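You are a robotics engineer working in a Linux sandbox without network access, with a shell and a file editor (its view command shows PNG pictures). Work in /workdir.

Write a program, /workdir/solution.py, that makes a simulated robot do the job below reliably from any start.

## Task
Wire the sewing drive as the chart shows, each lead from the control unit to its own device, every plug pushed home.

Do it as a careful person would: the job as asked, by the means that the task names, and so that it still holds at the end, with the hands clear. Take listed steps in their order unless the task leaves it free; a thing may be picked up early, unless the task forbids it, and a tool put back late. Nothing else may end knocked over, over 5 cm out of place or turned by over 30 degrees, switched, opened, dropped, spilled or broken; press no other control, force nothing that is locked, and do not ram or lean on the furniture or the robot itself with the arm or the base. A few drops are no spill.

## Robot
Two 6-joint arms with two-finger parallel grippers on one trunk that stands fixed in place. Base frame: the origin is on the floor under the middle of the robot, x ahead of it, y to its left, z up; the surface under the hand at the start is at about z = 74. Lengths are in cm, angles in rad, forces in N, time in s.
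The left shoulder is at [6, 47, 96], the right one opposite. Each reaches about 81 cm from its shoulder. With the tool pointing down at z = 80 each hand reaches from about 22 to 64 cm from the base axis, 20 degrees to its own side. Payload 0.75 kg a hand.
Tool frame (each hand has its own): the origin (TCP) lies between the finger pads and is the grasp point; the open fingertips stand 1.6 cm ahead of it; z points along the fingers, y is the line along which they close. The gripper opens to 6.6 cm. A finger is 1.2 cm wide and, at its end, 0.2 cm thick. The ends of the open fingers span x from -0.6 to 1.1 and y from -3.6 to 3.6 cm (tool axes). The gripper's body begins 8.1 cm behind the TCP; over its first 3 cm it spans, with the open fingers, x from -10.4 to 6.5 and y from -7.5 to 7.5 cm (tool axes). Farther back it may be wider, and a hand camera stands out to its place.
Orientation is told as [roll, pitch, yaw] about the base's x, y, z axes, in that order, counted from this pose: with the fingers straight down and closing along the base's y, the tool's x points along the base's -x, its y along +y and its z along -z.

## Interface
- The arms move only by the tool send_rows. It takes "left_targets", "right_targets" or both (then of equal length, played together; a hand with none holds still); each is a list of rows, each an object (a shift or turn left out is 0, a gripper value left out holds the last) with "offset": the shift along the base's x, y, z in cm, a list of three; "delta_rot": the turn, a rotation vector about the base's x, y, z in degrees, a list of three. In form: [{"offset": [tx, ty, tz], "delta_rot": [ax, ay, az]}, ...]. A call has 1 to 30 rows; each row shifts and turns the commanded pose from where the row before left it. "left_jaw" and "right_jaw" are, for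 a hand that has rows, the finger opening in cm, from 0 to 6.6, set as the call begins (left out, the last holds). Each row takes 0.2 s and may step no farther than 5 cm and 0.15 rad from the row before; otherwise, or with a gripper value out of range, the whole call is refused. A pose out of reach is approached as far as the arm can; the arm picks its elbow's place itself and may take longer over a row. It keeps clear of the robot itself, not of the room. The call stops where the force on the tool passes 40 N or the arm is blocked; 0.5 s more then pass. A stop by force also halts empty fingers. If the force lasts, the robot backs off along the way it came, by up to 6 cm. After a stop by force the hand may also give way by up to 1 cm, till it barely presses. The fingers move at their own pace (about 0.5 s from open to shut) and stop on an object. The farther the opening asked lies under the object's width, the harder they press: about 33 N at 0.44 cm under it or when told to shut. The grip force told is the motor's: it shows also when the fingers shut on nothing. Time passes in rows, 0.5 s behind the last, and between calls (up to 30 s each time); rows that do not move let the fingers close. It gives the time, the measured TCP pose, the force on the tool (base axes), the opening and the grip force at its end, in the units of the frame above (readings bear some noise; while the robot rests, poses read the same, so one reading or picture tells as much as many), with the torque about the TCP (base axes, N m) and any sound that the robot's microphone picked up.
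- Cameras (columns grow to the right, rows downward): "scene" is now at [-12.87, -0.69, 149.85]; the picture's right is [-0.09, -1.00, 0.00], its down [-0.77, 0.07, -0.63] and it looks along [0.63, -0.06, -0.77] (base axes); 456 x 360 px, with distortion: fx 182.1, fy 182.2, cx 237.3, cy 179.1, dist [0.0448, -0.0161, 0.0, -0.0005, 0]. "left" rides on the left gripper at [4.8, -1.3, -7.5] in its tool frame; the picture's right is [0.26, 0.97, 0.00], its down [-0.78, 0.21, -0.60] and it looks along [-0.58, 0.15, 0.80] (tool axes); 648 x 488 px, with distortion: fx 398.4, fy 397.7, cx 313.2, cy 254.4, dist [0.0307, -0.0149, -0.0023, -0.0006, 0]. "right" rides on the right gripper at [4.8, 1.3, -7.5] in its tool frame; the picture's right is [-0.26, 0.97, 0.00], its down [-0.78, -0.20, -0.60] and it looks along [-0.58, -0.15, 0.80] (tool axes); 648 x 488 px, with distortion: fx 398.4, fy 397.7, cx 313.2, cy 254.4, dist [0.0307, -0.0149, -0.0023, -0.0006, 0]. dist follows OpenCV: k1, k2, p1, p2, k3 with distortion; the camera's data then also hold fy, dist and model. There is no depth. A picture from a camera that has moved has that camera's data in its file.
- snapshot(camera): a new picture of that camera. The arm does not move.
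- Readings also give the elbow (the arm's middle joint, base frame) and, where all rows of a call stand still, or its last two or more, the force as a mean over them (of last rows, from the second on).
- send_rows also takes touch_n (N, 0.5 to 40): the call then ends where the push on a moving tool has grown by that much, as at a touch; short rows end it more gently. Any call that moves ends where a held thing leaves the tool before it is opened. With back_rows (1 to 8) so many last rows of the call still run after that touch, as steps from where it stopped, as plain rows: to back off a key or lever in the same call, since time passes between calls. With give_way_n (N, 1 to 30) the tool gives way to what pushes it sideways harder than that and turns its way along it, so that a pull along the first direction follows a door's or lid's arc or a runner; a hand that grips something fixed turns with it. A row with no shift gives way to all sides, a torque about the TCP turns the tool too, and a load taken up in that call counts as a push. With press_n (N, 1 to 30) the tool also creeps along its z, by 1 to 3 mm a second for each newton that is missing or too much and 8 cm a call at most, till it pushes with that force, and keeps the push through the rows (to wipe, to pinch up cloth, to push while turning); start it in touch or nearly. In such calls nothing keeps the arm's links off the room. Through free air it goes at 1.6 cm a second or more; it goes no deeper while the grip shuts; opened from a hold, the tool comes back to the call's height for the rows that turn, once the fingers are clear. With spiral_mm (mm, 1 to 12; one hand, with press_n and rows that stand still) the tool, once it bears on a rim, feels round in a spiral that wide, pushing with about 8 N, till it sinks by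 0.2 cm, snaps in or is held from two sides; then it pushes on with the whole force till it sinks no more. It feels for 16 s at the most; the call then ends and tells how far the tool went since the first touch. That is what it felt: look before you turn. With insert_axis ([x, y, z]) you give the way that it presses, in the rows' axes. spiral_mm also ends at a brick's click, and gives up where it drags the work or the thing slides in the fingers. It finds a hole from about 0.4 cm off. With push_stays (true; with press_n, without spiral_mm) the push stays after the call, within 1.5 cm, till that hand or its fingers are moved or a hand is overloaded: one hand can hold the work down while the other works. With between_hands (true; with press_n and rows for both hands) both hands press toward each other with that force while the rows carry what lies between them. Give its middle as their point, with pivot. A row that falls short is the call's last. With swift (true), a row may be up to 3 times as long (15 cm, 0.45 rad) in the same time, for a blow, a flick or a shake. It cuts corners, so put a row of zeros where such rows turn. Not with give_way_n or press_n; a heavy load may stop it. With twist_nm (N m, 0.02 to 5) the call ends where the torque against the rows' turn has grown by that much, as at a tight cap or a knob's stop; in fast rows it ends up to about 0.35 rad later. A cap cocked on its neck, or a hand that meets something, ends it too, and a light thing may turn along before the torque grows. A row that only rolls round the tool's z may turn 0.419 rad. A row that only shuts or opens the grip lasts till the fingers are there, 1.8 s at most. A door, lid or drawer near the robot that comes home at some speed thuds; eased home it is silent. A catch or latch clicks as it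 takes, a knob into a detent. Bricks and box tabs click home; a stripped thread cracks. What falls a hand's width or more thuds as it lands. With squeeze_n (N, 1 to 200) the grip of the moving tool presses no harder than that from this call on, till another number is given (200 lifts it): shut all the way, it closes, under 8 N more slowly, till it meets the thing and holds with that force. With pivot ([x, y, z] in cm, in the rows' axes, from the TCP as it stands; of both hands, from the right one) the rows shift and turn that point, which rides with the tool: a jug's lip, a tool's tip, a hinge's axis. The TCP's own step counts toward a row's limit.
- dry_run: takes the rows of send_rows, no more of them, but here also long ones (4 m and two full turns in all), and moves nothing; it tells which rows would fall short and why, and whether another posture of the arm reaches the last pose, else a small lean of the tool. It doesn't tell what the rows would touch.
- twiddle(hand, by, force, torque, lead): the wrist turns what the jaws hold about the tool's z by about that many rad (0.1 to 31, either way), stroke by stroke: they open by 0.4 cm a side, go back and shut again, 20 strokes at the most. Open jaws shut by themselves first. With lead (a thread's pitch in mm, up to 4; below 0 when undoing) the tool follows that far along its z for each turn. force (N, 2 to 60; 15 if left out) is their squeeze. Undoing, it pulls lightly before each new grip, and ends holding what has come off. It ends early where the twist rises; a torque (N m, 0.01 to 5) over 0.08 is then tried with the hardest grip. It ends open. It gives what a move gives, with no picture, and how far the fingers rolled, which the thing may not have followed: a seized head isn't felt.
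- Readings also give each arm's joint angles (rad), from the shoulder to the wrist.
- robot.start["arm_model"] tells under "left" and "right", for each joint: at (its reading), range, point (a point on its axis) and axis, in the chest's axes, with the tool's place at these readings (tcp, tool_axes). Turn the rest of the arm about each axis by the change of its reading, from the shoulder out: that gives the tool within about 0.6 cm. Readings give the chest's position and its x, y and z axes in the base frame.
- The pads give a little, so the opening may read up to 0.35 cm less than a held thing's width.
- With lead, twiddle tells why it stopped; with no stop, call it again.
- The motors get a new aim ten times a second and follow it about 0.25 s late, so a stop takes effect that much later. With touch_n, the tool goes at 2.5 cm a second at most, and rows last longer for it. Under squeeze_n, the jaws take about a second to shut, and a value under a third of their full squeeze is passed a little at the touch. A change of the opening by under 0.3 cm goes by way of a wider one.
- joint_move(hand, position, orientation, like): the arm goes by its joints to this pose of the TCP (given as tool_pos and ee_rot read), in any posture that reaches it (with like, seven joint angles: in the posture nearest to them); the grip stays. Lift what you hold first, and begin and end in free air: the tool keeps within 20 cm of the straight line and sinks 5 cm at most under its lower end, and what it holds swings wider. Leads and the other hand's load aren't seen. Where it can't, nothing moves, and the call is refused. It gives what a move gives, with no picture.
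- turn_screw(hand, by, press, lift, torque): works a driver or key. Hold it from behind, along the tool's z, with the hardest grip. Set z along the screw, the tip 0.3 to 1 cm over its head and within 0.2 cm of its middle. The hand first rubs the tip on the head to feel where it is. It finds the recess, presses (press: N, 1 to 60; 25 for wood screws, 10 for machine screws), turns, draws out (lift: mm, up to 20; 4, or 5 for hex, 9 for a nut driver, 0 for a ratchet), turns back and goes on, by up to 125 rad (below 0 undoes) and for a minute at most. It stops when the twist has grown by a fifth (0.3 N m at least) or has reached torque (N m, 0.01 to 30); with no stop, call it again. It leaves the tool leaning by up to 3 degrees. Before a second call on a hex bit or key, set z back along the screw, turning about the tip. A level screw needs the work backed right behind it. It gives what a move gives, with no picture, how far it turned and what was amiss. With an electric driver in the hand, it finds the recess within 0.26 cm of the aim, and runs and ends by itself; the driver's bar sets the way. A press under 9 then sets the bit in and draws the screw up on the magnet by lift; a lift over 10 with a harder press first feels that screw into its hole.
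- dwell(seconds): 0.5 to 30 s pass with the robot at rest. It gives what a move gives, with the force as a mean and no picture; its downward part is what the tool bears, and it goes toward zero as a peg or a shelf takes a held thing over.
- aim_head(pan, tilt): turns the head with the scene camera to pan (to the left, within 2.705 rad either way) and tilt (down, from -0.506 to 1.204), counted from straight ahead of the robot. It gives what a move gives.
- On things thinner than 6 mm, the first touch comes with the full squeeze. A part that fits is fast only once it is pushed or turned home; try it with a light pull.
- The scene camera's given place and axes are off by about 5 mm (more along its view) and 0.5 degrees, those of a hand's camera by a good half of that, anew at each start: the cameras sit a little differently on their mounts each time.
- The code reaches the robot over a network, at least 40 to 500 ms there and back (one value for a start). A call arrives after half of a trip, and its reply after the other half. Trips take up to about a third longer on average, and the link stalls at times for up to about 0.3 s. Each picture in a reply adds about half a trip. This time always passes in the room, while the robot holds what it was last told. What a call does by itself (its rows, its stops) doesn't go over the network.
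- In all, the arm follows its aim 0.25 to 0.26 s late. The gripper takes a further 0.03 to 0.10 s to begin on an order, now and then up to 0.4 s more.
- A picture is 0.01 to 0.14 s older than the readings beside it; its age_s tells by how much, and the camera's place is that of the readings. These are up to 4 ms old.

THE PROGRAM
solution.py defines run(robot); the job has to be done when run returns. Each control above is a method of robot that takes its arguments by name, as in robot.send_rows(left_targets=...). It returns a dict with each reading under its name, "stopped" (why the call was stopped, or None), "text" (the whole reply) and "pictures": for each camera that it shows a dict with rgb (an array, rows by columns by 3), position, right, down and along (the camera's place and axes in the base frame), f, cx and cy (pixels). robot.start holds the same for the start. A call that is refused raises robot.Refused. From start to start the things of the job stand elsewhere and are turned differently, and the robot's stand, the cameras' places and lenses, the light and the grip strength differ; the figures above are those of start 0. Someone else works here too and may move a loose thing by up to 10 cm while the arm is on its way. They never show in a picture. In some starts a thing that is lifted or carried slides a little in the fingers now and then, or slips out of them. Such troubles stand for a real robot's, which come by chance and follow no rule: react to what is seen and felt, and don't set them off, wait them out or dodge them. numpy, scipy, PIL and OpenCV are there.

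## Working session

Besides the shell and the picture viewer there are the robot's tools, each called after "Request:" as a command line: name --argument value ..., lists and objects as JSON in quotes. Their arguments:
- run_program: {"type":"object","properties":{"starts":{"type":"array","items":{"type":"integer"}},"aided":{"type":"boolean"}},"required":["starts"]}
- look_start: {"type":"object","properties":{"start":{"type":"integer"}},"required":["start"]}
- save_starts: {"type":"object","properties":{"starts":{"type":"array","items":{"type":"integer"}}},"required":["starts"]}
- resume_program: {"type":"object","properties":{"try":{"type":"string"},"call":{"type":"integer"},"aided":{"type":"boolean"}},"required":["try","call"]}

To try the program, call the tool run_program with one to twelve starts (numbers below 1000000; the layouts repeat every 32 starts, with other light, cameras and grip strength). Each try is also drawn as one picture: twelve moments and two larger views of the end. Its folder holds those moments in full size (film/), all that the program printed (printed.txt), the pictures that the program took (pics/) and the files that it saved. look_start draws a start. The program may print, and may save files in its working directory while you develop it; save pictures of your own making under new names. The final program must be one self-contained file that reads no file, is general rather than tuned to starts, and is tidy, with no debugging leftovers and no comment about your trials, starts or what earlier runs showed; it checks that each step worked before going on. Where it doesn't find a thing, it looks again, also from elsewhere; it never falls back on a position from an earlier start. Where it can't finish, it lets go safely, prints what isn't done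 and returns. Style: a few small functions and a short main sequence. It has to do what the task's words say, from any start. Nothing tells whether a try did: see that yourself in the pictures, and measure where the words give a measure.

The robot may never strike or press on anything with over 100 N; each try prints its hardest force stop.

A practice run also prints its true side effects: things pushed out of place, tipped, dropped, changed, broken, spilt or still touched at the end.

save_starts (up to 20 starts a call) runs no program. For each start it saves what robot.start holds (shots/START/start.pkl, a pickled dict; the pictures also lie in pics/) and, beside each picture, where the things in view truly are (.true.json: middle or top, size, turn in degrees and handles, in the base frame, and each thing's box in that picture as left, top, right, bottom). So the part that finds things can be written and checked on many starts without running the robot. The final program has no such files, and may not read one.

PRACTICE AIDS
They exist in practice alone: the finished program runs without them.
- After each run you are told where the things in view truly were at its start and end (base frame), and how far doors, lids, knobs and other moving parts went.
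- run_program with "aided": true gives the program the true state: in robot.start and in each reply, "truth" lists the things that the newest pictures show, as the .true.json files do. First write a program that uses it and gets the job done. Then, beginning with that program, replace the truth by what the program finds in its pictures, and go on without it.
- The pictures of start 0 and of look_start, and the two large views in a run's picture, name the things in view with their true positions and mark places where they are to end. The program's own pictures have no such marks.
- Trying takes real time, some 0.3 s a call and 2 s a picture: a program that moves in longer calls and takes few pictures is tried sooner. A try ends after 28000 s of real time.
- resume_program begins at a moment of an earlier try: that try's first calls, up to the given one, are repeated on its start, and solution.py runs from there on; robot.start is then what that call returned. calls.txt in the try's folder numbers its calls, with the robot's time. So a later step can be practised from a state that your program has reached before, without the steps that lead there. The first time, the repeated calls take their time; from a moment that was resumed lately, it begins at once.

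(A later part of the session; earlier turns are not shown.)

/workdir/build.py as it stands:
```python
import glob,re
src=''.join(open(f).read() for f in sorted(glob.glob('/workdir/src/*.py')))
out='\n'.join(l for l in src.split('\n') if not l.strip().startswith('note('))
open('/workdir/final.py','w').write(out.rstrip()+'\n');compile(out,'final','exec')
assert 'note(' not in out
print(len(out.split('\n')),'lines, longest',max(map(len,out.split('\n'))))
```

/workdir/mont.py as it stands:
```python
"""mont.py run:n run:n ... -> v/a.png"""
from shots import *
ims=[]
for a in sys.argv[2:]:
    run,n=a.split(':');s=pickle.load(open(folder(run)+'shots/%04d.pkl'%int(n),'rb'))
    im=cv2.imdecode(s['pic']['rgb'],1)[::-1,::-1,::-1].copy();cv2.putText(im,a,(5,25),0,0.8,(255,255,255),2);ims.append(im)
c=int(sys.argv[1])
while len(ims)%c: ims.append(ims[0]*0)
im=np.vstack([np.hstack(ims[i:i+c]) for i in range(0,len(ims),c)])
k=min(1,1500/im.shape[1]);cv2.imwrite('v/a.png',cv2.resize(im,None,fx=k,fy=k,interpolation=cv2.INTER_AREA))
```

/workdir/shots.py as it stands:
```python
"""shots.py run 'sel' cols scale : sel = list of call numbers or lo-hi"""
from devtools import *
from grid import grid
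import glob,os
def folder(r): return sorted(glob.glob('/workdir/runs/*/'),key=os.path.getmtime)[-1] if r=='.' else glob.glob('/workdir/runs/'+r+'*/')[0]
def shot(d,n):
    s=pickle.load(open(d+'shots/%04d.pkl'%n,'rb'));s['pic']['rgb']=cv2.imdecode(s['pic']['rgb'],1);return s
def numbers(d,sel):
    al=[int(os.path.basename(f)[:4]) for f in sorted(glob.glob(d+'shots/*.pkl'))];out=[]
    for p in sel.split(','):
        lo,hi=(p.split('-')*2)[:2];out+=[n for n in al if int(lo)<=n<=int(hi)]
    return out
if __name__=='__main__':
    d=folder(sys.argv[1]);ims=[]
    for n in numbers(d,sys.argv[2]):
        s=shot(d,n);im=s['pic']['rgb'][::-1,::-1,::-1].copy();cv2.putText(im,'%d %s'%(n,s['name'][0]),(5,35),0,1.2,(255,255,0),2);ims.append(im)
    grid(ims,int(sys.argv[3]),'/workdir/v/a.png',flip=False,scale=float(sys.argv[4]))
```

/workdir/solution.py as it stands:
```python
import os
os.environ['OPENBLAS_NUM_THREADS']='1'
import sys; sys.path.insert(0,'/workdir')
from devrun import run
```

```bash
cd /workdir; sed -E 's/ +/ /g' runs/041_start296/out.txt | awk '($1>=619 && $1<=632)||($1>=781 && $1<=830)' | grep -E 'down |look|hover|hold' | cut -c1-120; sed -E 's/ +/ /g' runs/041_start296/out.txt | awk '($1>=718 && $1<=724)' | grep -E 'look' | cut -c1-20;  sed -E 's/ +/ /g' runs/041_start302/out.txt | awk '($1>=568 && $1<=594)' | grep -E 'look' | cut -c1-20
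```

```text
619 look left True (-18.6 0.9 18.5 yaw 179) jump [ 0.01 0.03 0.03 -0.04 0.09 0.02] rt 728
621 look left True (-13.2 39.7 18.9 yaw 179) jump [-0.05 0.01 -0. 0.03 -0.07 -0.07] rt 731
625 look left False (-18.6 4.7 4.7 yaw -29) jump [ 0.04 -0. -0.06 -0.08 0.16 0.03] rt 735
625 hover fit 0.63 [-0.04 0.15 -0.05 -2.36 0.24 -1.96] roll 0 vs truth [ 0.05 -1.46 0. ] pitch 1.0 yaw -1.0
629 down [-0.06 -0.14 1.14 -0.27 -0.27 0.29]
781 look left True (-14.9 7.1 21.0 yaw -179) jump [-0.05 0.02 0.02 0.04 0.09 -0.06] rt 903
784 look left True (-4.3 9.6 4.5 yaw 149) jump [ 0.01 0.02 -0.02 -0.02 -0.06 0.04] rt 907
784 hover fit 0.72 [ 0.18 -0.04 -0.02 -0.85 -0.81 1.04] roll 0 vs truth [ 0.02 0.05 -0.02] pitch -1.1 yaw 0.1
788 down [ 0.11 0.01 -0.02 -0.17 -0.08 0.14]
791 put down (-12.0 7.5 0.7 yaw -120)
793 put down (-12.0 7.9 0.7 yaw -120)
799 look left True (-7.8 12.2 18.3 yaw -179) jump [-0. -0.02 0.07 0.14 0.2 -0.09] rt 923
803 look left False (-5.2 13.4 4.5 yaw 169) jump [ 0.06 -0.03 -0.05 0.02 -0.07 0.08] rt 930
803 hover fit 0.72 [-0.02 0.04 -0.01 -0.15 0.45 -3.33] roll 0 vs truth [-0.01 -0.05 -0.01] pitch 0.4 yaw -0.4
807 down [ 0.39 -0.07 0.57 -0.05 -0.51 -0.04]
808 put down (-12.0 9.2 0.7 yaw -120)
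810 put down (-12.0 8.6 0.7 yaw -120)
812 put down (-12.0 8.3 0.7 yaw -120)
818 look left False (-9.1 13.6 18.1 yaw -179) jump [-0.03 -0.02 0.01 0.09 0.08 -0.05] rt 953
821 look left False (-4.9 15.3 4.5 yaw 170) jump [ 0.01 -0.01 -0.04 -0.01 -0.08 -0.03] rt 958
821 hover fit 0.74 [ 0.04 -0.02 -0.02 0.47 -0.31 0.58] roll 0 vs truth [ 0.03 0.05 -0.02] pitch -0.2 yaw 0.6
825 down [ 0.03 -0.16 0.13 -0.28 -0.13 0.33]
828 look left False (-6.9 4.7 7.0 yaw 179) jump [ 0.02 0.01 -0.06 0.1 0.01 0.05] rt 970
828 hold fit False 0.78 [ 0.05 -0.04 0.07 0.05 -0.31 -0. ] vs truth [ 0. 0.06 -0.06] pitch 2.2 yaw -0.3 1.93
718 look left True (
721 look left False 
568 look right False
570 look right True 
572 look right True 
576 look right False
591 look right False
593 look right True 
```

```bash
cd /workdir; r=041_start296; python mont.py 4 $r:625 $r:718 $r:721 $r:781 $r:784 $r:799 $r:803 $r:818 $r:821 $r:828 041_start302:572 041_start302:576
```

```text
(no output)
```

View /workdir/v/a.png

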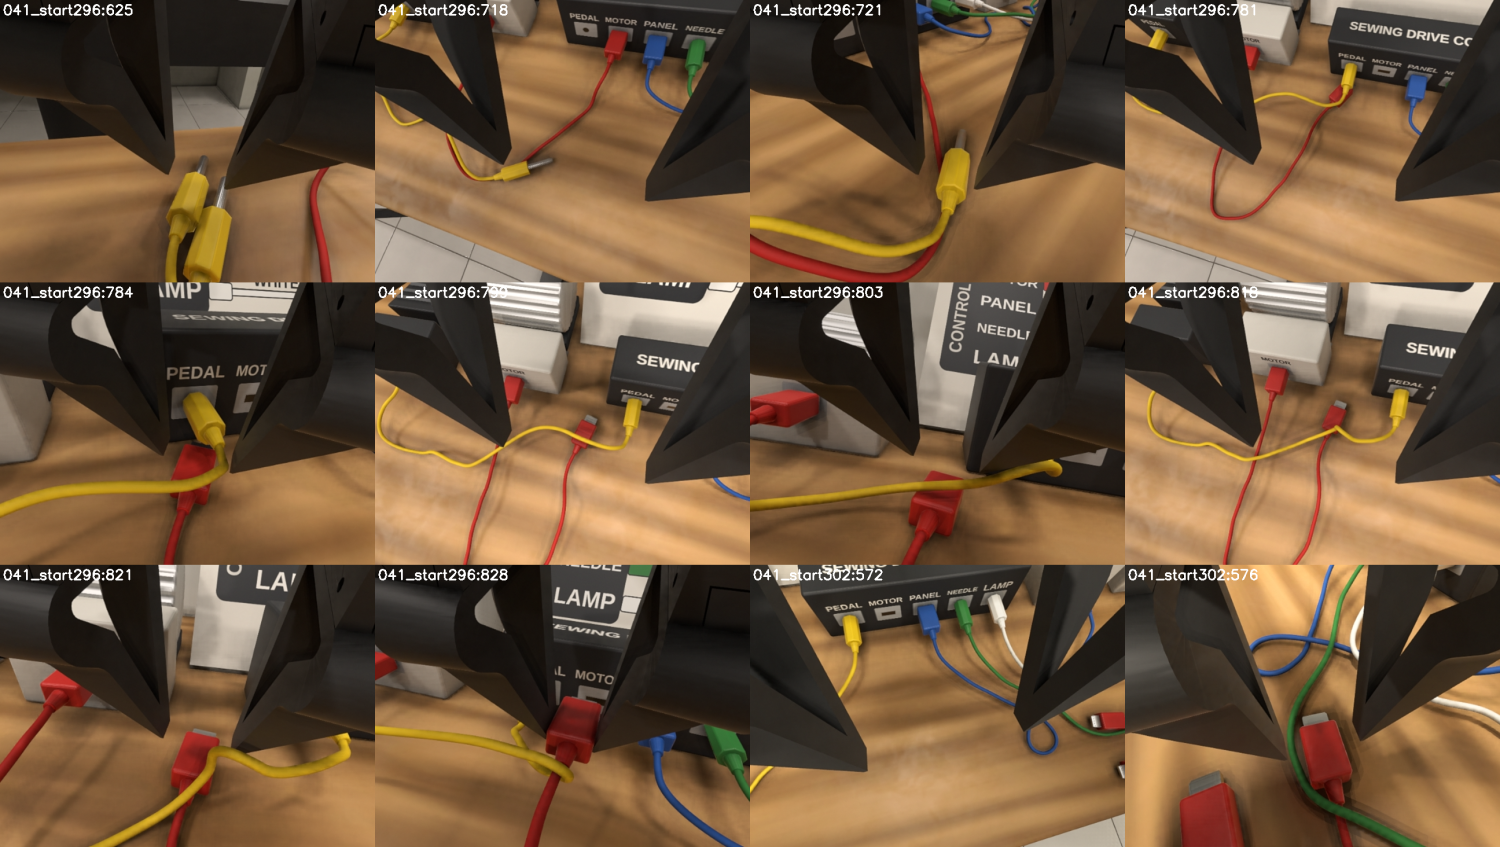

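```bash
cd /workdir; python build.py && cp final.py solution.py && cp final.py final_v13.py && rm -rf src_v13 && cp -r src src_v13; diff final_v12.py solution.py; grep -n -E "truth|open\(|pickle|note\(|imwrite|/workdir" solution.py; python -m pyflakes solution.py 2>&1 | head -3; ls runs | sed 's/.*_start//' | sort -n | uniq | tail -3
```

```text
1995 lines, longest 120
1701,1703c1701,1703
<         self.place.travel(arm, over if self.socket is None else shifted(over, -3 * X), grasp.opening)
<         if self.socket is not None:
<             arm.go(over, 0.8)
---
>         # A halt short of the plug shows how far the arm sags there.
>         self.place.travel(arm, shifted(over, 2.5 * Z if self.socket is None else -3 * X), grasp.opening)
>         arm.go(over, 0.8)
1903a1904,1907
>         """Draws the plug out of its socket, and makes sure that the fingers have not slid off it instead."""
>         def sticks():
>             return self.plug()[0, 3] - home[0, 3] > 0.4 - self.shape.tip
> 
1905c1909,1914
<         if self.plug()[0, 3] - home[0, 3] > 0.4 - self.shape.tip:
---
>         self.check_grip()
>         if not sticks():
>             self.arm.go(shifted(home, -(self.shape.tip + 2) * X) @ self.hold, 0.7)
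>             self.check_grip()
>             self.check_hold()
>         if sticks():
1907d1915
<         self.arm.go(shifted(home, -(self.shape.tip + 2) * X) @ self.hold, 0.7)
python3.13: No module named pyflakes
309
314
316
```

Request:
run_program --starts '[321,323,324,326,327,329,330,332,333,335,337,338]'

```text
start 321: the program ran to its end; ended at 1536 s after 762 calls; force stops 0; side effects: none; picture: runs/042_start321/film.png
truly, at the start (base frame, cm): yellow lead middle [38.9, -20.1, 74.4]; yellow plug middle [41.8, -33.2, 74.7], turned -157.0 degrees; yellow plug middle [45.6, -33.0, 74.7], turned -156.0 degrees; red lead middle [32.6, -17.6, 74.3]; red plug middle [30.8, -5.4, 74.7], turned -17.0 degrees; red plug middle [36.5, -4.7, 74.7], turned 4.0 degrees; blue lead middle [37.3, 30.2, 74.4]; blue plug middle [34.6, 17.3, 74.7], turned 171.0 degrees; blue plug middle [37.5, 17.2, 74.7], turned 174.0 degrees; green lead middle [34.8, 33.6, 74.3]; green plug middle [37.2, 47.5, 74.7], turned -17.0 degrees; green plug middle [40.7, 46.1, 74.8], turned -16.0 degrees; white lead middle [28.9, -5.9, 74.3]; white plug middle [32.0, 4.8, 74.7], turned 2.0 degrees; white plug middle [35.8, 5.0, 74.7], turned 2.0 degrees; wiring chart middle [64.9, -1.5, 87.3], turned -90.0 degrees
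truly, at the end (base frame, cm): yellow lead middle [35.7, 26.3, 75.5]; yellow plug middle [46.9, 11.4, 77.2], turned -90.0 degrees; yellow plug middle [47.0, 40.0, 77.2], turned -90.0 degrees; red lead middle [34.4, 15.5, 76.0]; red plug middle [45.8, 25.5, 77.2], turned 90.0 degrees; red plug middle [45.9, 7.2, 77.2], turned -90.0 degrees; blue lead middle [34.4, -7.5, 76.3]; blue plug middle [46.1, -16.9, 77.2], turned -91.0 degrees; blue plug middle [46.1, 3.0, 77.2], turned 90.0 degrees; green lead middle [37.2, -13.8, 76.3]; green plug middle [46.9, -1.2, 77.2], turned 91.0 degrees; green plug middle [46.9, -27.5, 77.2], turned 89.0 degrees; white lead middle [37.0, -21.0, 75.5]; white plug middle [45.9, -36.5, 77.1], turned 92.0 degrees; white plug middle [45.9, -5.4, 77.2], turned -89.0 degrees
the yellow plug sits too awkwardly in the fingers
the fingers did not close squarely on the red plug alone
all plugs are home

start 323: the program ran to its end; ended at 1381 s after 654 calls; force stops 0; side effects: none; picture: runs/042_start323/film.png
truly, at the start (base frame, cm): yellow lead middle [48.4, -23.1, 74.3]; yellow plug middle [46.0, -36.6, 74.7], turned 172.0 degrees; yellow plug middle [49.7, -37.1, 74.7], turned 172.0 degrees; red lead middle [32.1, -34.4, 74.3]; red plug middle [28.6, -21.9, 74.7], turned 7.0 degrees; red plug middle [32.4, -21.5, 74.7], turned 7.0 degrees; blue lead middle [47.3, 29.6, 74.3]; blue plug middle [41.0, 18.0, 74.7], turned 160.0 degrees; blue plug middle [44.6, 16.7, 74.7], turned 160.0 degrees; green lead middle [38.7, 26.7, 74.3]; green plug middle [36.2, 39.8, 74.7], turned 15.0 degrees; green plug middle [39.9, 40.8, 74.7], turned 15.0 degrees; white lead middle [36.2, -6.9, 74.3]; white plug middle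 [28.8, 3.7, 74.7], turned 26.0 degrees; white plug middle [32.3, 5.4, 74.7], turned 26.0 degrees; wiring chart middle [69.9, -6.5, 87.3], turned -90.0 degrees
truly, at the end (base frame, cm): yellow lead middle [40.7, 20.4, 75.3]; yellow plug middle [51.9, 35.0, 77.2], turned -90.0 degrees; red lead middle [40.7, 11.3, 75.3]; red plug middle [50.8, 20.5, 77.1], turned -89.0 degrees; blue lead middle [39.2, -11.9, 75.3]; blue plug middle [51.0, -21.9, 77.2], turned -91.0 degrees; blue plug middle [51.1, -2.0, 77.2], turned -90.0 degrees; green lead middle [40.2, -19.0, 75.5]; green plug middle [51.9, -32.5, 77.2], turned 90.0 degrees; green plug middle [52.0, -6.2, 77.2], turned -36.0 degrees; white lead middle [41.3, -26.0, 75.6]; white plug middle [50.9, -10.4, 77.2], turned -90.0 degrees; white plug middle [50.9, -41.5, 77.3], turned -90.0 degrees
all plugs are home

start 324: the program ran to its end; ended at 1208 s after 702 calls; force stops 0; side effects: none; picture: runs/042_start324/film.png
truly, at the start (base frame, cm): yellow lead middle [41.6, -21.4, 74.3]; yellow plug middle [45.1, -35.4, 74.7], turned -158.0 degrees; yellow plug middle [48.7, -32.9, 74.7], turned -163.0 degrees; red lead middle [41.3, -14.3, 74.5]; red plug middle [41.8, -1.6, 74.7], turned -7.0 degrees; red plug middle [45.5, -1.9, 74.7], turned -11.0 degrees; blue lead middle [37.2, 40.4, 74.3]; blue plug middle [39.4, 27.5, 74.7], turned -162.0 degrees; blue plug middle [43.0, 28.6, 74.7], turned -162.0 degrees; green lead middle [47.4, 43.5, 74.3]; green plug middle [42.6, 56.6, 74.7], turned 13.0 degrees; green plug middle [46.3, 57.4, 74.7], turned 13.0 degrees; white lead middle [27.9, -3.6, 74.2]; white plug middle [32.9, 8.3, 74.7], turned -31.0 degrees; white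 plug middle [36.1, 6.4, 74.7], turned -31.0 degrees; wiring chart middle [69.9, 3.5, 87.3], turned -90.0 degrees
truly, at the end (base frame, cm): yellow lead middle [40.7, 29.9, 75.6]; yellow plug middle [51.9, 45.0, 77.2], turned -90.0 degrees; red lead middle [43.2, 18.1, 75.8]; red plug middle [50.9, 30.5, 77.2], turned 90.0 degrees; red plug middle [50.8, 12.2, 77.2], turned -90.0 degrees; blue lead middle [42.1, -4.6, 78.9]; blue plug middle [51.1, -12.0, 77.1], turned -90.0 degrees; green lead middle [40.2, -9.7, 75.3]; green plug middle [52.0, 3.8, 77.2], turned -90.0 degrees; green plug middle [51.9, -22.5, 77.2], turned -90.0 degrees; white lead middle [41.7, -16.0, 75.5]; white plug middle [50.8, -0.4, 77.2], turned -90.0 degrees
the fingers did not close squarely on the blue plug alone
all plugs are home

start 326: the program ran to its end; ended at 1296 s after 730 calls; force stops 0; side effects: none; picture: runs/042_start326/film.png
truly, at the start (base frame, cm): yellow lead middle [47.8, -17.6, 74.4]; yellow plug middle [44.4, -31.0, 74.7], turned 177.0 degrees; yellow plug middle [48.1, -31.7, 74.7], turned 178.0 degrees; red lead middle [33.8, -40.5, 74.3]; red plug middle [32.3, -27.6, 74.7], turned -1.0 degrees; red plug middle [36.1, -27.7, 74.7], turned -1.0 degrees; blue lead middle [41.5, 30.8, 74.3]; blue plug middle [39.9, 17.8, 74.7], turned -179.0 degrees; blue plug middle [43.7, 17.9, 74.7], turned -179.0 degrees; green lead middle [26.9, 12.1, 74.2]; green plug middle [28.7, 25.9, 74.7], turned -15.0 degrees; green plug middle [32.4, 24.9, 74.7], turned -15.0 degrees; white lead middle [43.5, -14.2, 74.3]; white plug middle [38.8, -2.0, 74.7], turned 13.0 degrees; white plug middle [42.2, -1.6, 74.7], turned 13.0 degrees
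truly, at the end (base frame, cm): yellow lead middle [40.8, 20.2, 75.1]; yellow plug middle [51.9, 35.0, 77.2], turned -90.0 degrees; red lead middle [39.4, 11.3, 76.8]; red plug middle [50.9, 2.2, 77.2], turned -91.0 degrees; red plug middle [50.8, 20.4, 77.2], turned 92.0 degrees; blue lead middle [40.5, -14.6, 77.0]; blue plug middle [51.0, -22.0, 77.2], turned -90.0 degrees; blue plug middle [51.0, -2.0, 77.2], turned -90.0 degrees; green lead middle [41.9, -20.0, 76.7]; green plug middle [52.0, -32.5, 77.2], turned 90.0 degrees; white lead middle [43.1, -25.7, 77.5]; white plug middle [50.9, -41.4, 77.2], turned -91.0 degrees
all plugs are home

start 327: the program ran to its end; ended at 1088 s after 622 calls; force stops 0; side effects: none; picture: runs/042_start327/film.png
truly, at the start (base frame, cm): yellow lead middle [33.3, -14.6, 74.3]; yellow plug middle [40.5, -26.7, 74.7], turned -142.0 degrees; yellow plug middle [43.3, -24.2, 74.7], turned -142.0 degrees; red lead middle [31.9, -26.5, 74.3]; red plug middle [24.3, -16.1, 74.7], turned 28.0 degrees; red plug middle [27.6, -14.3, 74.7], turned 28.0 degrees; blue lead middle [38.1, 35.9, 74.4]; blue plug middle [39.9, 25.5, 74.7], turned -155.0 degrees; blue plug middle [43.3, 27.1, 74.7], turned -155.0 degrees; green lead middle [33.4, 32.4, 74.3]; green plug middle [32.7, 46.4, 74.7], turned -5.0 degrees; green plug middle [36.5, 46.1, 74.7], turned -5.0 degrees; white lead middle [33.3, -4.4, 74.4]; white plug middle [30.4, 8.1, 74.7], turned 9.0 degrees; white plug middle [33.7, 8.6, 74.7], turned 5.0 degrees; wiring chart middle [64.1, -4.6, 87.3], turned -88.0 degrees
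truly, at the end (base frame, cm): yellow lead middle [36.6, 25.4, 75.5]; yellow plug middle [46.9, 40.0, 77.2], turned -90.0 degrees; yellow plug middle [46.9, 11.4, 77.2], turned 90.0 degrees; red lead middle [36.1, 17.2, 75.4]; red plug middle [45.9, 7.2, 77.2], turned -90.0 degrees; red plug middle [45.9, 25.5, 77.2], turned -89.0 degrees; blue lead middle [39.8, -5.4, 75.5]; blue plug middle [46.1, 3.0, 77.2], turned -89.0 degrees; blue plug middle [46.0, -16.9, 77.2], turned -92.0 degrees; green lead middle [36.1, -14.8, 76.3]; green plug middle [46.9, -1.2, 77.2], turned -90.0 degrees; green plug middle [46.9, -27.5, 77.2], turned 89.0 degrees; white lead middle [36.4, -21.0, 75.3]; white plug middle [46.0, -5.4, 77.2], turned -90.0 degrees; white plug middle [45.9, -36.4, 77.2], turned -91.0 degrees
all plugs are home

start 329: the program ran to its end; ended at 1177 s after 627 calls; force stops 0; side effects: none; picture: runs/042_start329/film.png
truly, at the start (base frame, cm): yellow lead middle [38.0, -27.1, 74.7]; yellow plug middle [41.7, -39.1, 74.7], turned -154.0 degrees; yellow plug middle [45.1, -37.4, 74.7], turned -154.0 degrees; red lead middle [31.0, -32.0, 74.3]; red plug middle [34.4, -19.5, 74.7], turned -23.0 degrees; red plug middle [37.8, -21.0, 74.7], turned -23.0 degrees; blue lead middle [38.1, 21.3, 74.3]; blue plug middle [39.1, 8.2, 74.7], turned -167.0 degrees; blue plug middle [42.8, 9.1, 74.7], turned -167.0 degrees; green lead middle [35.7, 4.3, 74.3]; green plug middle [26.0, 14.3, 74.7], turned 36.0 degrees; green plug middle [29.1, 16.6, 74.7], turned 36.0 degrees; white lead middle [32.1, -17.5, 74.3]; white plug middle [38.6, -7.5, 74.7], turned -22.0 degrees; white plug middle [42.1, -8.9, 74.7], turned -22.0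 degrees; wiring chart middle [64.9, -16.5, 87.3], turned -90.0 degrees
truly, at the end (base frame, cm): yellow lead middle [36.0, 11.4, 75.5]; yellow plug middle [47.0, 25.0, 77.2], turned 91.0 degrees; yellow plug middle [46.9, -3.6, 77.2], turned -90.0 degrees; red lead middle [35.4, 1.2, 76.0]; red plug middle [45.9, -7.8, 77.2], turned -91.0 degrees; red plug middle [45.9, 10.5, 77.1], turned -89.0 degrees; blue lead middle [36.3, -21.9, 75.3]; blue plug middle [46.1, -12.0, 77.2], turned -89.0 degrees; blue plug middle [46.1, -32.0, 77.2], turned -90.0 degrees; green lead middle [35.1, -29.5, 75.8]; green plug middle [46.9, -16.2, 77.2], turned -90.0 degrees; green plug middle [46.9, -42.5, 77.2], turned -90.0 degrees; white lead middle [36.8, -36.2, 75.4]; white plug middle [45.9, -51.5, 77.2], turned 91.0 degrees; white plug middle [46.0, -20.4, 77.2], turned -90.0 degrees
all plugs are home

start 330: the program ran to its end; ended at 1255 s after 668 calls; force stops 1, the hardest at 40 N; side effects: none; picture: runs/042_start330/film.png
truly, at the start (base frame, cm): yellow lead middle [47.6, -15.1, 74.3]; yellow plug middle [42.5, -27.9, 74.7], turned 162.0 degrees; yellow plug middle [46.1, -29.1, 74.7], turned 162.0 degrees; red lead middle [37.7, -40.1, 74.3]; red plug middle [33.5, -27.9, 74.7], turned 11.0 degrees; red plug middle [37.2, -27.2, 74.7], turned 10.0 degrees; blue lead middle [35.5, 25.7, 74.3]; blue plug middle [34.9, 12.3, 74.7], turned -175.0 degrees; blue plug middle [38.5, 13.1, 74.7], turned -169.0 degrees; green lead middle [36.8, 26.3, 74.4]; green plug middle [30.5, 39.7, 74.8], turned 19.0 degrees; green plug middle [34.5, 39.0, 74.8], turned 21.0 degrees; white lead middle [37.8, -4.9, 74.3]; white plug middle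 [43.6, 6.7, 74.7], turned -35.0 degrees; white plug middle [46.7, 4.5, 74.7], turned -35.0 degrees; wiring chart middle [69.9, -6.5, 87.3], turned -90.0 degrees
truly, at the end (base frame, cm): yellow lead middle [41.6, 20.9, 76.4]; yellow plug middle [52.0, 6.4, 77.2], turned -88.0 degrees; yellow plug middle [52.0, 35.0, 77.2], turned 89.0 degrees; red lead middle [38.9, 11.6, 75.4]; red plug middle [50.9, 20.5, 77.2], turned -90.0 degrees; red plug middle [50.8, 2.2, 77.2], turned -91.0 degrees; blue lead middle [44.8, -9.6, 75.5]; blue plug middle [51.0, -2.0, 77.2], turned -90.0 degrees; blue plug middle [51.0, -22.0, 77.2], turned 90.0 degrees; green lead middle [40.7, -20.2, 76.8]; green plug middle [51.9, -6.2, 77.2], turned 90.0 degrees; green plug middle [52.0, -32.5, 77.2], turned 97.0 degrees; white lead middle [42.1, -25.6, 75.6]; white plug middle [50.9, -41.4, 77.2], turned -92.0 degrees; white plug middle [50.9, -10.4, 77.2], turned 91.0 degrees
all plugs are home

start 332: the program ran to its end; ended at 959 s after 507 calls; force stops 0; side effects: sd yellow lead a on the floor; sd yellow lead b on the floor; picture: runs/042_start332/film.png
truly, at the start (base frame, cm): yellow lead middle [35.7, -23.7, 74.3]; yellow plug middle [39.1, -37.2, 74.7], turned -158.0 degrees; yellow plug middle [42.6, -35.8, 74.7], turned -158.0 degrees; red lead middle [31.0, -34.1, 74.3]; red plug middle [24.6, -22.9, 74.7], turned 22.0 degrees; red plug middle [28.1, -21.5, 74.7], turned 21.0 degrees; blue lead middle [36.6, 29.8, 74.3]; blue plug middle [40.7, 17.4, 74.7], turned -153.0 degrees; blue plug middle [44.1, 19.1, 74.7], turned -153.0 degrees; green lead middle [34.4, 16.0, 74.3]; green plug middle [32.5, 29.9, 74.7], turned 0.0 degrees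; green plug middle [36.3, 29.9, 74.7], turned 0.0 degrees; white lead middle [25.6, -15.8, 74.3]; white plug middle [31.7, -5.0, 74.7], turned -26.0 degrees; white plug middle [35.1, -6.7, 74.7], turned -26.0 degrees; wiring chart middle [64.9, -6.5, 87.3], turned -90.0 degrees
truly, at the end (base frame, cm): red lead middle [34.2, 10.3, 76.4]; red plug middle [45.9, 20.5, 77.2], turned 89.0 degrees; red plug middle [45.9, 2.2, 77.2], turned -90.0 degrees; blue lead middle [37.2, -14.8, 77.1]; blue plug middle [46.1, -2.0, 77.1], turned 90.0 degrees; green lead middle [35.7, -19.2, 75.9]; green plug middle [46.9, -32.5, 77.2], turned 90.0 degrees; white lead middle [36.7, -25.6, 76.0]; white plug middle [46.0, -41.5, 77.2], turned -90.0 degrees; white plug middle [45.9, -10.5, 77.1], turned 52.0 degrees
the yellow lead is not in the pedal socket of the control unit
the yellow lead is not in the pedal socket of the device

start 333: the program ran to its end; ended at 1440 s after 802 calls; force stops 0; side effects: none; picture: runs/042_start333/film.png
truly, at the start (base frame, cm): yellow lead middle [36.8, -17.1, 75.8]; yellow plug middle [32.8, -29.3, 74.7], turned 164.0 degrees; yellow plug middle [36.4, -30.3, 74.7], turned 164.0 degrees; red lead middle [32.6, -17.0, 74.3]; red plug middle [36.8, -4.7, 74.7], turned -27.0 degrees; red plug middle [40.2, -6.5, 74.7], turned -27.0 degrees; blue lead middle [31.0, 29.6, 74.3]; blue plug middle [37.5, 18.2, 74.7], turned -142.0 degrees; blue plug middle [40.5, 20.5, 74.7], turned -142.0 degrees; green lead middle [35.8, 38.2, 74.3]; green plug middle [28.2, 49.9, 74.7], turned 26.0 degrees; green plug middle [31.6, 51.5, 74.7], turned 25.0 degrees; white lead middle [33.8, -3.9, 74.4]; white plug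 middle [33.0, 7.5, 74.7], turned 21.0 degrees; white plug middle [36.6, 8.9, 74.7], turned 21.0 degrees; wiring chart middle [64.9, -1.5, 87.3], turned -90.0 degrees
truly, at the end (base frame, cm): yellow lead middle [38.2, 26.0, 75.9]; yellow plug middle [47.0, 40.0, 77.2], turned 90.0 degrees; yellow plug middle [47.0, 11.4, 77.2], turned 104.0 degrees; red lead middle [35.0, 18.7, 76.1]; red plug middle [45.9, 7.2, 77.2], turned -90.0 degrees; red plug middle [45.9, 25.5, 77.2], turned -90.0 degrees; blue lead middle [34.1, -6.9, 75.6]; blue plug middle [46.1, 3.0, 77.1], turned 90.0 degrees; blue plug middle [46.1, -17.0, 77.2], turned -90.0 degrees; green lead middle [38.3, -13.6, 75.9]; green plug middle [46.9, -27.5, 77.2], turned -91.0 degrees; green plug middle [46.9, -1.2, 77.2], turned -90.0 degrees; white lead middle [37.4, -19.2, 76.0]; white plug middle [45.9, -36.4, 77.2], turned 87.0 degrees; white plug middle [45.9, -5.4, 77.3], turned -90.0 degrees
the red plug is no longer where it was seen
the fingers did not close squarely on the blue plug alone
the blue lead has caught another
the blue plug is no longer where it was seen
all plugs are home

start 335: the program ran to its end; ended at 1960 s after 949 calls; force stops 0; side effects: none; picture: runs/042_start335/film.png
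truly, at the start (base frame, cm): yellow lead middle [36.5, -34.6, 74.3]; yellow plug middle [38.5, -48.4, 74.7], turned -163.0 degrees; yellow plug middle [42.1, -47.2, 74.7], turned -168.0 degrees; red lead middle [39.7, -34.6, 74.3]; red plug middle [39.1, -21.8, 74.7], turned -6.0 degrees; red plug middle [41.6, -21.8, 74.7], turned -1.0 degrees; blue lead middle [34.6, 11.7, 74.3]; blue plug middle [28.0, 0.7, 74.7], turned 163.0 degrees; blue plug middle [31.5, -1.3, 74.7], turned 156.0 degrees; green lead middle [35.8, 14.4, 74.5]; green plug middle [33.0, 28.6, 74.7], turned 1.0 degrees; green plug middle [39.8, 27.8, 74.7], turned -1.0 degrees; white lead middle [30.1, -20.4, 74.3]; white plug middle [33.1, -7.8, 74.7], turned -21.0 degrees; white plug middle [36.6, -9.1, 74.7], turned -22.0 degrees; wiring chart middle [64.9, -16.5, 87.3], turned -90.0 degrees
truly, at the end (base frame, cm): yellow lead middle [38.8, 10.9, 76.1]; yellow plug middle [46.9, -3.6, 77.2], turned -91.0 degrees; yellow plug middle [47.0, 25.0, 77.2], turned 90.0 degrees; red lead middle [38.7, -0.4, 75.6]; red plug middle [45.8, -7.8, 77.1], turned -89.0 degrees; red plug middle [45.9, 10.5, 77.2], turned -89.0 degrees; blue lead middle [40.2, -25.2, 76.4]; blue plug middle [46.1, -32.0, 77.2], turned -90.0 degrees; blue plug middle [46.1, -12.0, 77.2], turned 91.0 degrees; green lead middle [36.4, -31.5, 76.7]; green plug middle [47.0, -42.5, 77.2], turned 90.0 degrees; green plug middle [46.9, -16.2, 77.2], turned -90.0 degrees; white lead middle [38.4, -34.0, 76.1]; white plug middle [45.7, -51.4, 77.2], turned 89.0 degrees; white plug middle [45.9, -20.4, 77.2], turned -95.0 degrees
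all plugs are home

start 337: the program ran to its end; ended at 1292 s after 645 calls; force stops 0; side effects: none; picture: runs/042_start337/film.png
truly, at the start (base frame, cm): yellow lead middle [42.9, -19.5, 74.3]; yellow plug middle [44.0, -33.5, 74.7], turned -168.0 degrees; yellow plug middle [47.7, -32.6, 74.7], turned -168.0 degrees; red lead middle [34.5, -48.0, 74.3]; red plug middle [32.7, -35.3, 74.7], turned -1.0 degrees; red plug middle [36.5, -35.3, 74.7], turned -1.0 degrees; blue lead middle [40.0, 26.9, 74.3]; blue plug middle [41.9, 15.0, 74.7], turned -157.0 degrees; blue plug middle [44.6, 13.8, 74.7], turned -169.0 degrees; green lead middle [36.5, 23.5, 74.5]; green plug middle [42.2, 35.4, 75.0], turned -41.0 degrees; green plug middle [46.8, 34.0, 74.8], turned -33.0 degrees; white lead middle [33.4, -16.6, 74.3]; white plug middle [36.7, -4.1, 74.7], turned -23.0 degrees; white plug middle [40.2, -5.6, 74.7], turned -23.0 degrees
truly, at the end (base frame, cm): yellow lead middle [41.8, 15.6, 76.0]; yellow plug middle [52.0, 30.0, 77.2], turned -90.0 degrees; yellow plug middle [51.9, 1.4, 77.2], turned -90.0 degrees; red lead middle [41.0, 7.6, 75.5]; red plug middle [50.9, -2.7, 77.2], turned -93.0 degrees; red plug middle [50.9, 15.5, 77.2], turned -89.0 degrees; blue lead middle [40.9, -17.7, 75.9]; blue plug middle [51.1, -7.1, 77.2], turned -88.0 degrees; blue plug middle [51.1, -27.0, 77.2], turned 90.0 degrees; green lead middle [41.6, -26.3, 76.9]; green plug middle [51.9, -11.2, 77.2], turned 90.0 degrees; green plug middle [51.9, -37.5, 77.2], turned -90.0 degrees; white lead middle [41.6, -31.3, 75.9]; white plug middle [50.8, -46.5, 77.2], turned 91.0 degrees; white plug middle [50.9, -15.4, 77.2], turned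 -89.0 degrees
all plugs are home

start 338: the program ran to its end; ended at 1148 s after 675 calls; force stops 0; side effects: none; picture: runs/042_start338/film.png
truly, at the start (base frame, cm): yellow lead middle [49.3, -18.3, 74.3]; yellow plug middle [43.6, -29.9, 74.7], turned 143.0 degrees; yellow plug middle [46.7, -32.2, 74.7], turned 143.0 degrees; red lead middle [30.0, -35.4, 74.3]; red plug middle [30.7, -22.5, 74.7], turned -12.0 degrees; red plug middle [34.4, -23.3, 74.7], turned -12.0 degrees; blue lead middle [38.1, 27.1, 74.3]; blue plug middle [44.5, 15.7, 74.7], turned -143.0 degrees; blue plug middle [47.5, 18.0, 74.7], turned -142.0 degrees; green lead middle [33.0, 36.0, 74.4]; green plug middle [37.9, 49.1, 74.7], turned -27.0 degrees; green plug middle [41.2, 47.2, 74.7], turned -29.0 degrees; white lead middle [34.9, -3.1, 74.3]; white plug middle [33.5, 9.8, 74.7], turned -2.0 degrees; white plug middle [37.3, 9.7, 74.7], turned -2.0 degrees; wiring chart middle [69.9, -1.5, 87.3], turned -90.0 degrees
truly, at the end (base frame, cm): yellow lead middle [43.4, 25.9, 75.5]; yellow plug middle [51.9, 40.0, 77.2], turned -89.0 degrees; yellow plug middle [51.9, 11.4, 77.2], turned -90.0 degrees; red lead middle [43.2, 20.0, 76.0]; red plug middle [50.9, 25.5, 77.2], turned -90.0 degrees; red plug middle [50.8, 7.3, 77.2], turned 89.0 degrees; blue lead middle [39.1, -7.8, 75.7]; blue plug middle [51.1, -17.0, 77.3], turned -91.0 degrees; blue plug middle [51.1, 2.9, 77.2], turned -88.0 degrees; green lead middle [40.1, -14.0, 75.5]; green plug middle [51.9, -27.5, 77.2], turned 90.0 degrees; green plug middle [51.9, -1.2, 77.2], turned -90.0 degrees; white lead middle [41.2, -21.0, 75.7]; white plug middle [50.9, -5.4, 77.2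], turned -89.0 degrees; white plug middle [50.9, -36.5, 77.2], turned -90.0 degrees
all plugs are home
```

```bash
cd /workdir && ls runs | tail -14 && cat last.py some.py && cat runs/042_start332/printed.txt && ls runs/042_start332 && ls runs/042_start332/pics | wc -l
```

```text
041_start314
041_start316
042_start321
042_start323
042_start324
042_start326
042_start327
042_start329
042_start330
042_start332
042_start333
042_start335
042_start337
042_start338
"""last.py run n [cols] -> v/a.png : the last n hand pictures of a run, upright"""
import sys,glob,cv2,numpy as np
fs=sorted(glob.glob('runs/%s*/pics/*.png'%sys.argv[1]),key=lambda f:int(f.split('/')[-1].split('_')[0]))[-int(sys.argv[2]):]
ims=[]
for f in fs:
    im=cv2.imread(f)[::-1,::-1].copy();cv2.putText(im,f.split('/')[-1],(5,25),0,0.8,(255,255,255),2);ims.append(im)
c=int(sys.argv[3]) if len(sys.argv)>3 else 3
while len(ims)%c: ims.append(ims[0]*0)
im=np.vstack([np.hstack(ims[i:i+c]) for i in range(0,len(ims),c)])
k=min(1,1600/im.shape[1]);cv2.imwrite('v/a.png',cv2.resize(im,None,fx=k,fy=k,interpolation=cv2.INTER_AREA))
"""some.py run cols n n n -> v/a.png"""
import sys,glob,cv2,numpy as np
ims=[]
for n in sys.argv[3:]:
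    f=glob.glob('runs/%s/pics/%03d_*.png'%(sys.argv[1],int(n)))[0]
    im=cv2.imread(f)[::-1,::-1].copy();cv2.putText(im,f.split('/')[-1],(5,25),0,0.8,(255,255,255),2);ims.append(im)
c=int(sys.argv[2])
while len(ims)%c: ims.append(ims[0]*0)
im=np.vstack([np.hstack(ims[i:i+c]) for i in range(0,len(ims),c)])
k=min(1,1800/im.shape[1]);cv2.imwrite('v/a.png',cv2.resize(im,None,fx=k,fy=k,interpolation=cv2.INTER_AREA))
the yellow lead is not in the pedal socket of the control unit
the yellow lead is not in the pedal socket of the device
calls.txt
film
film.png
pics
printed.txt
solution.py
174
```

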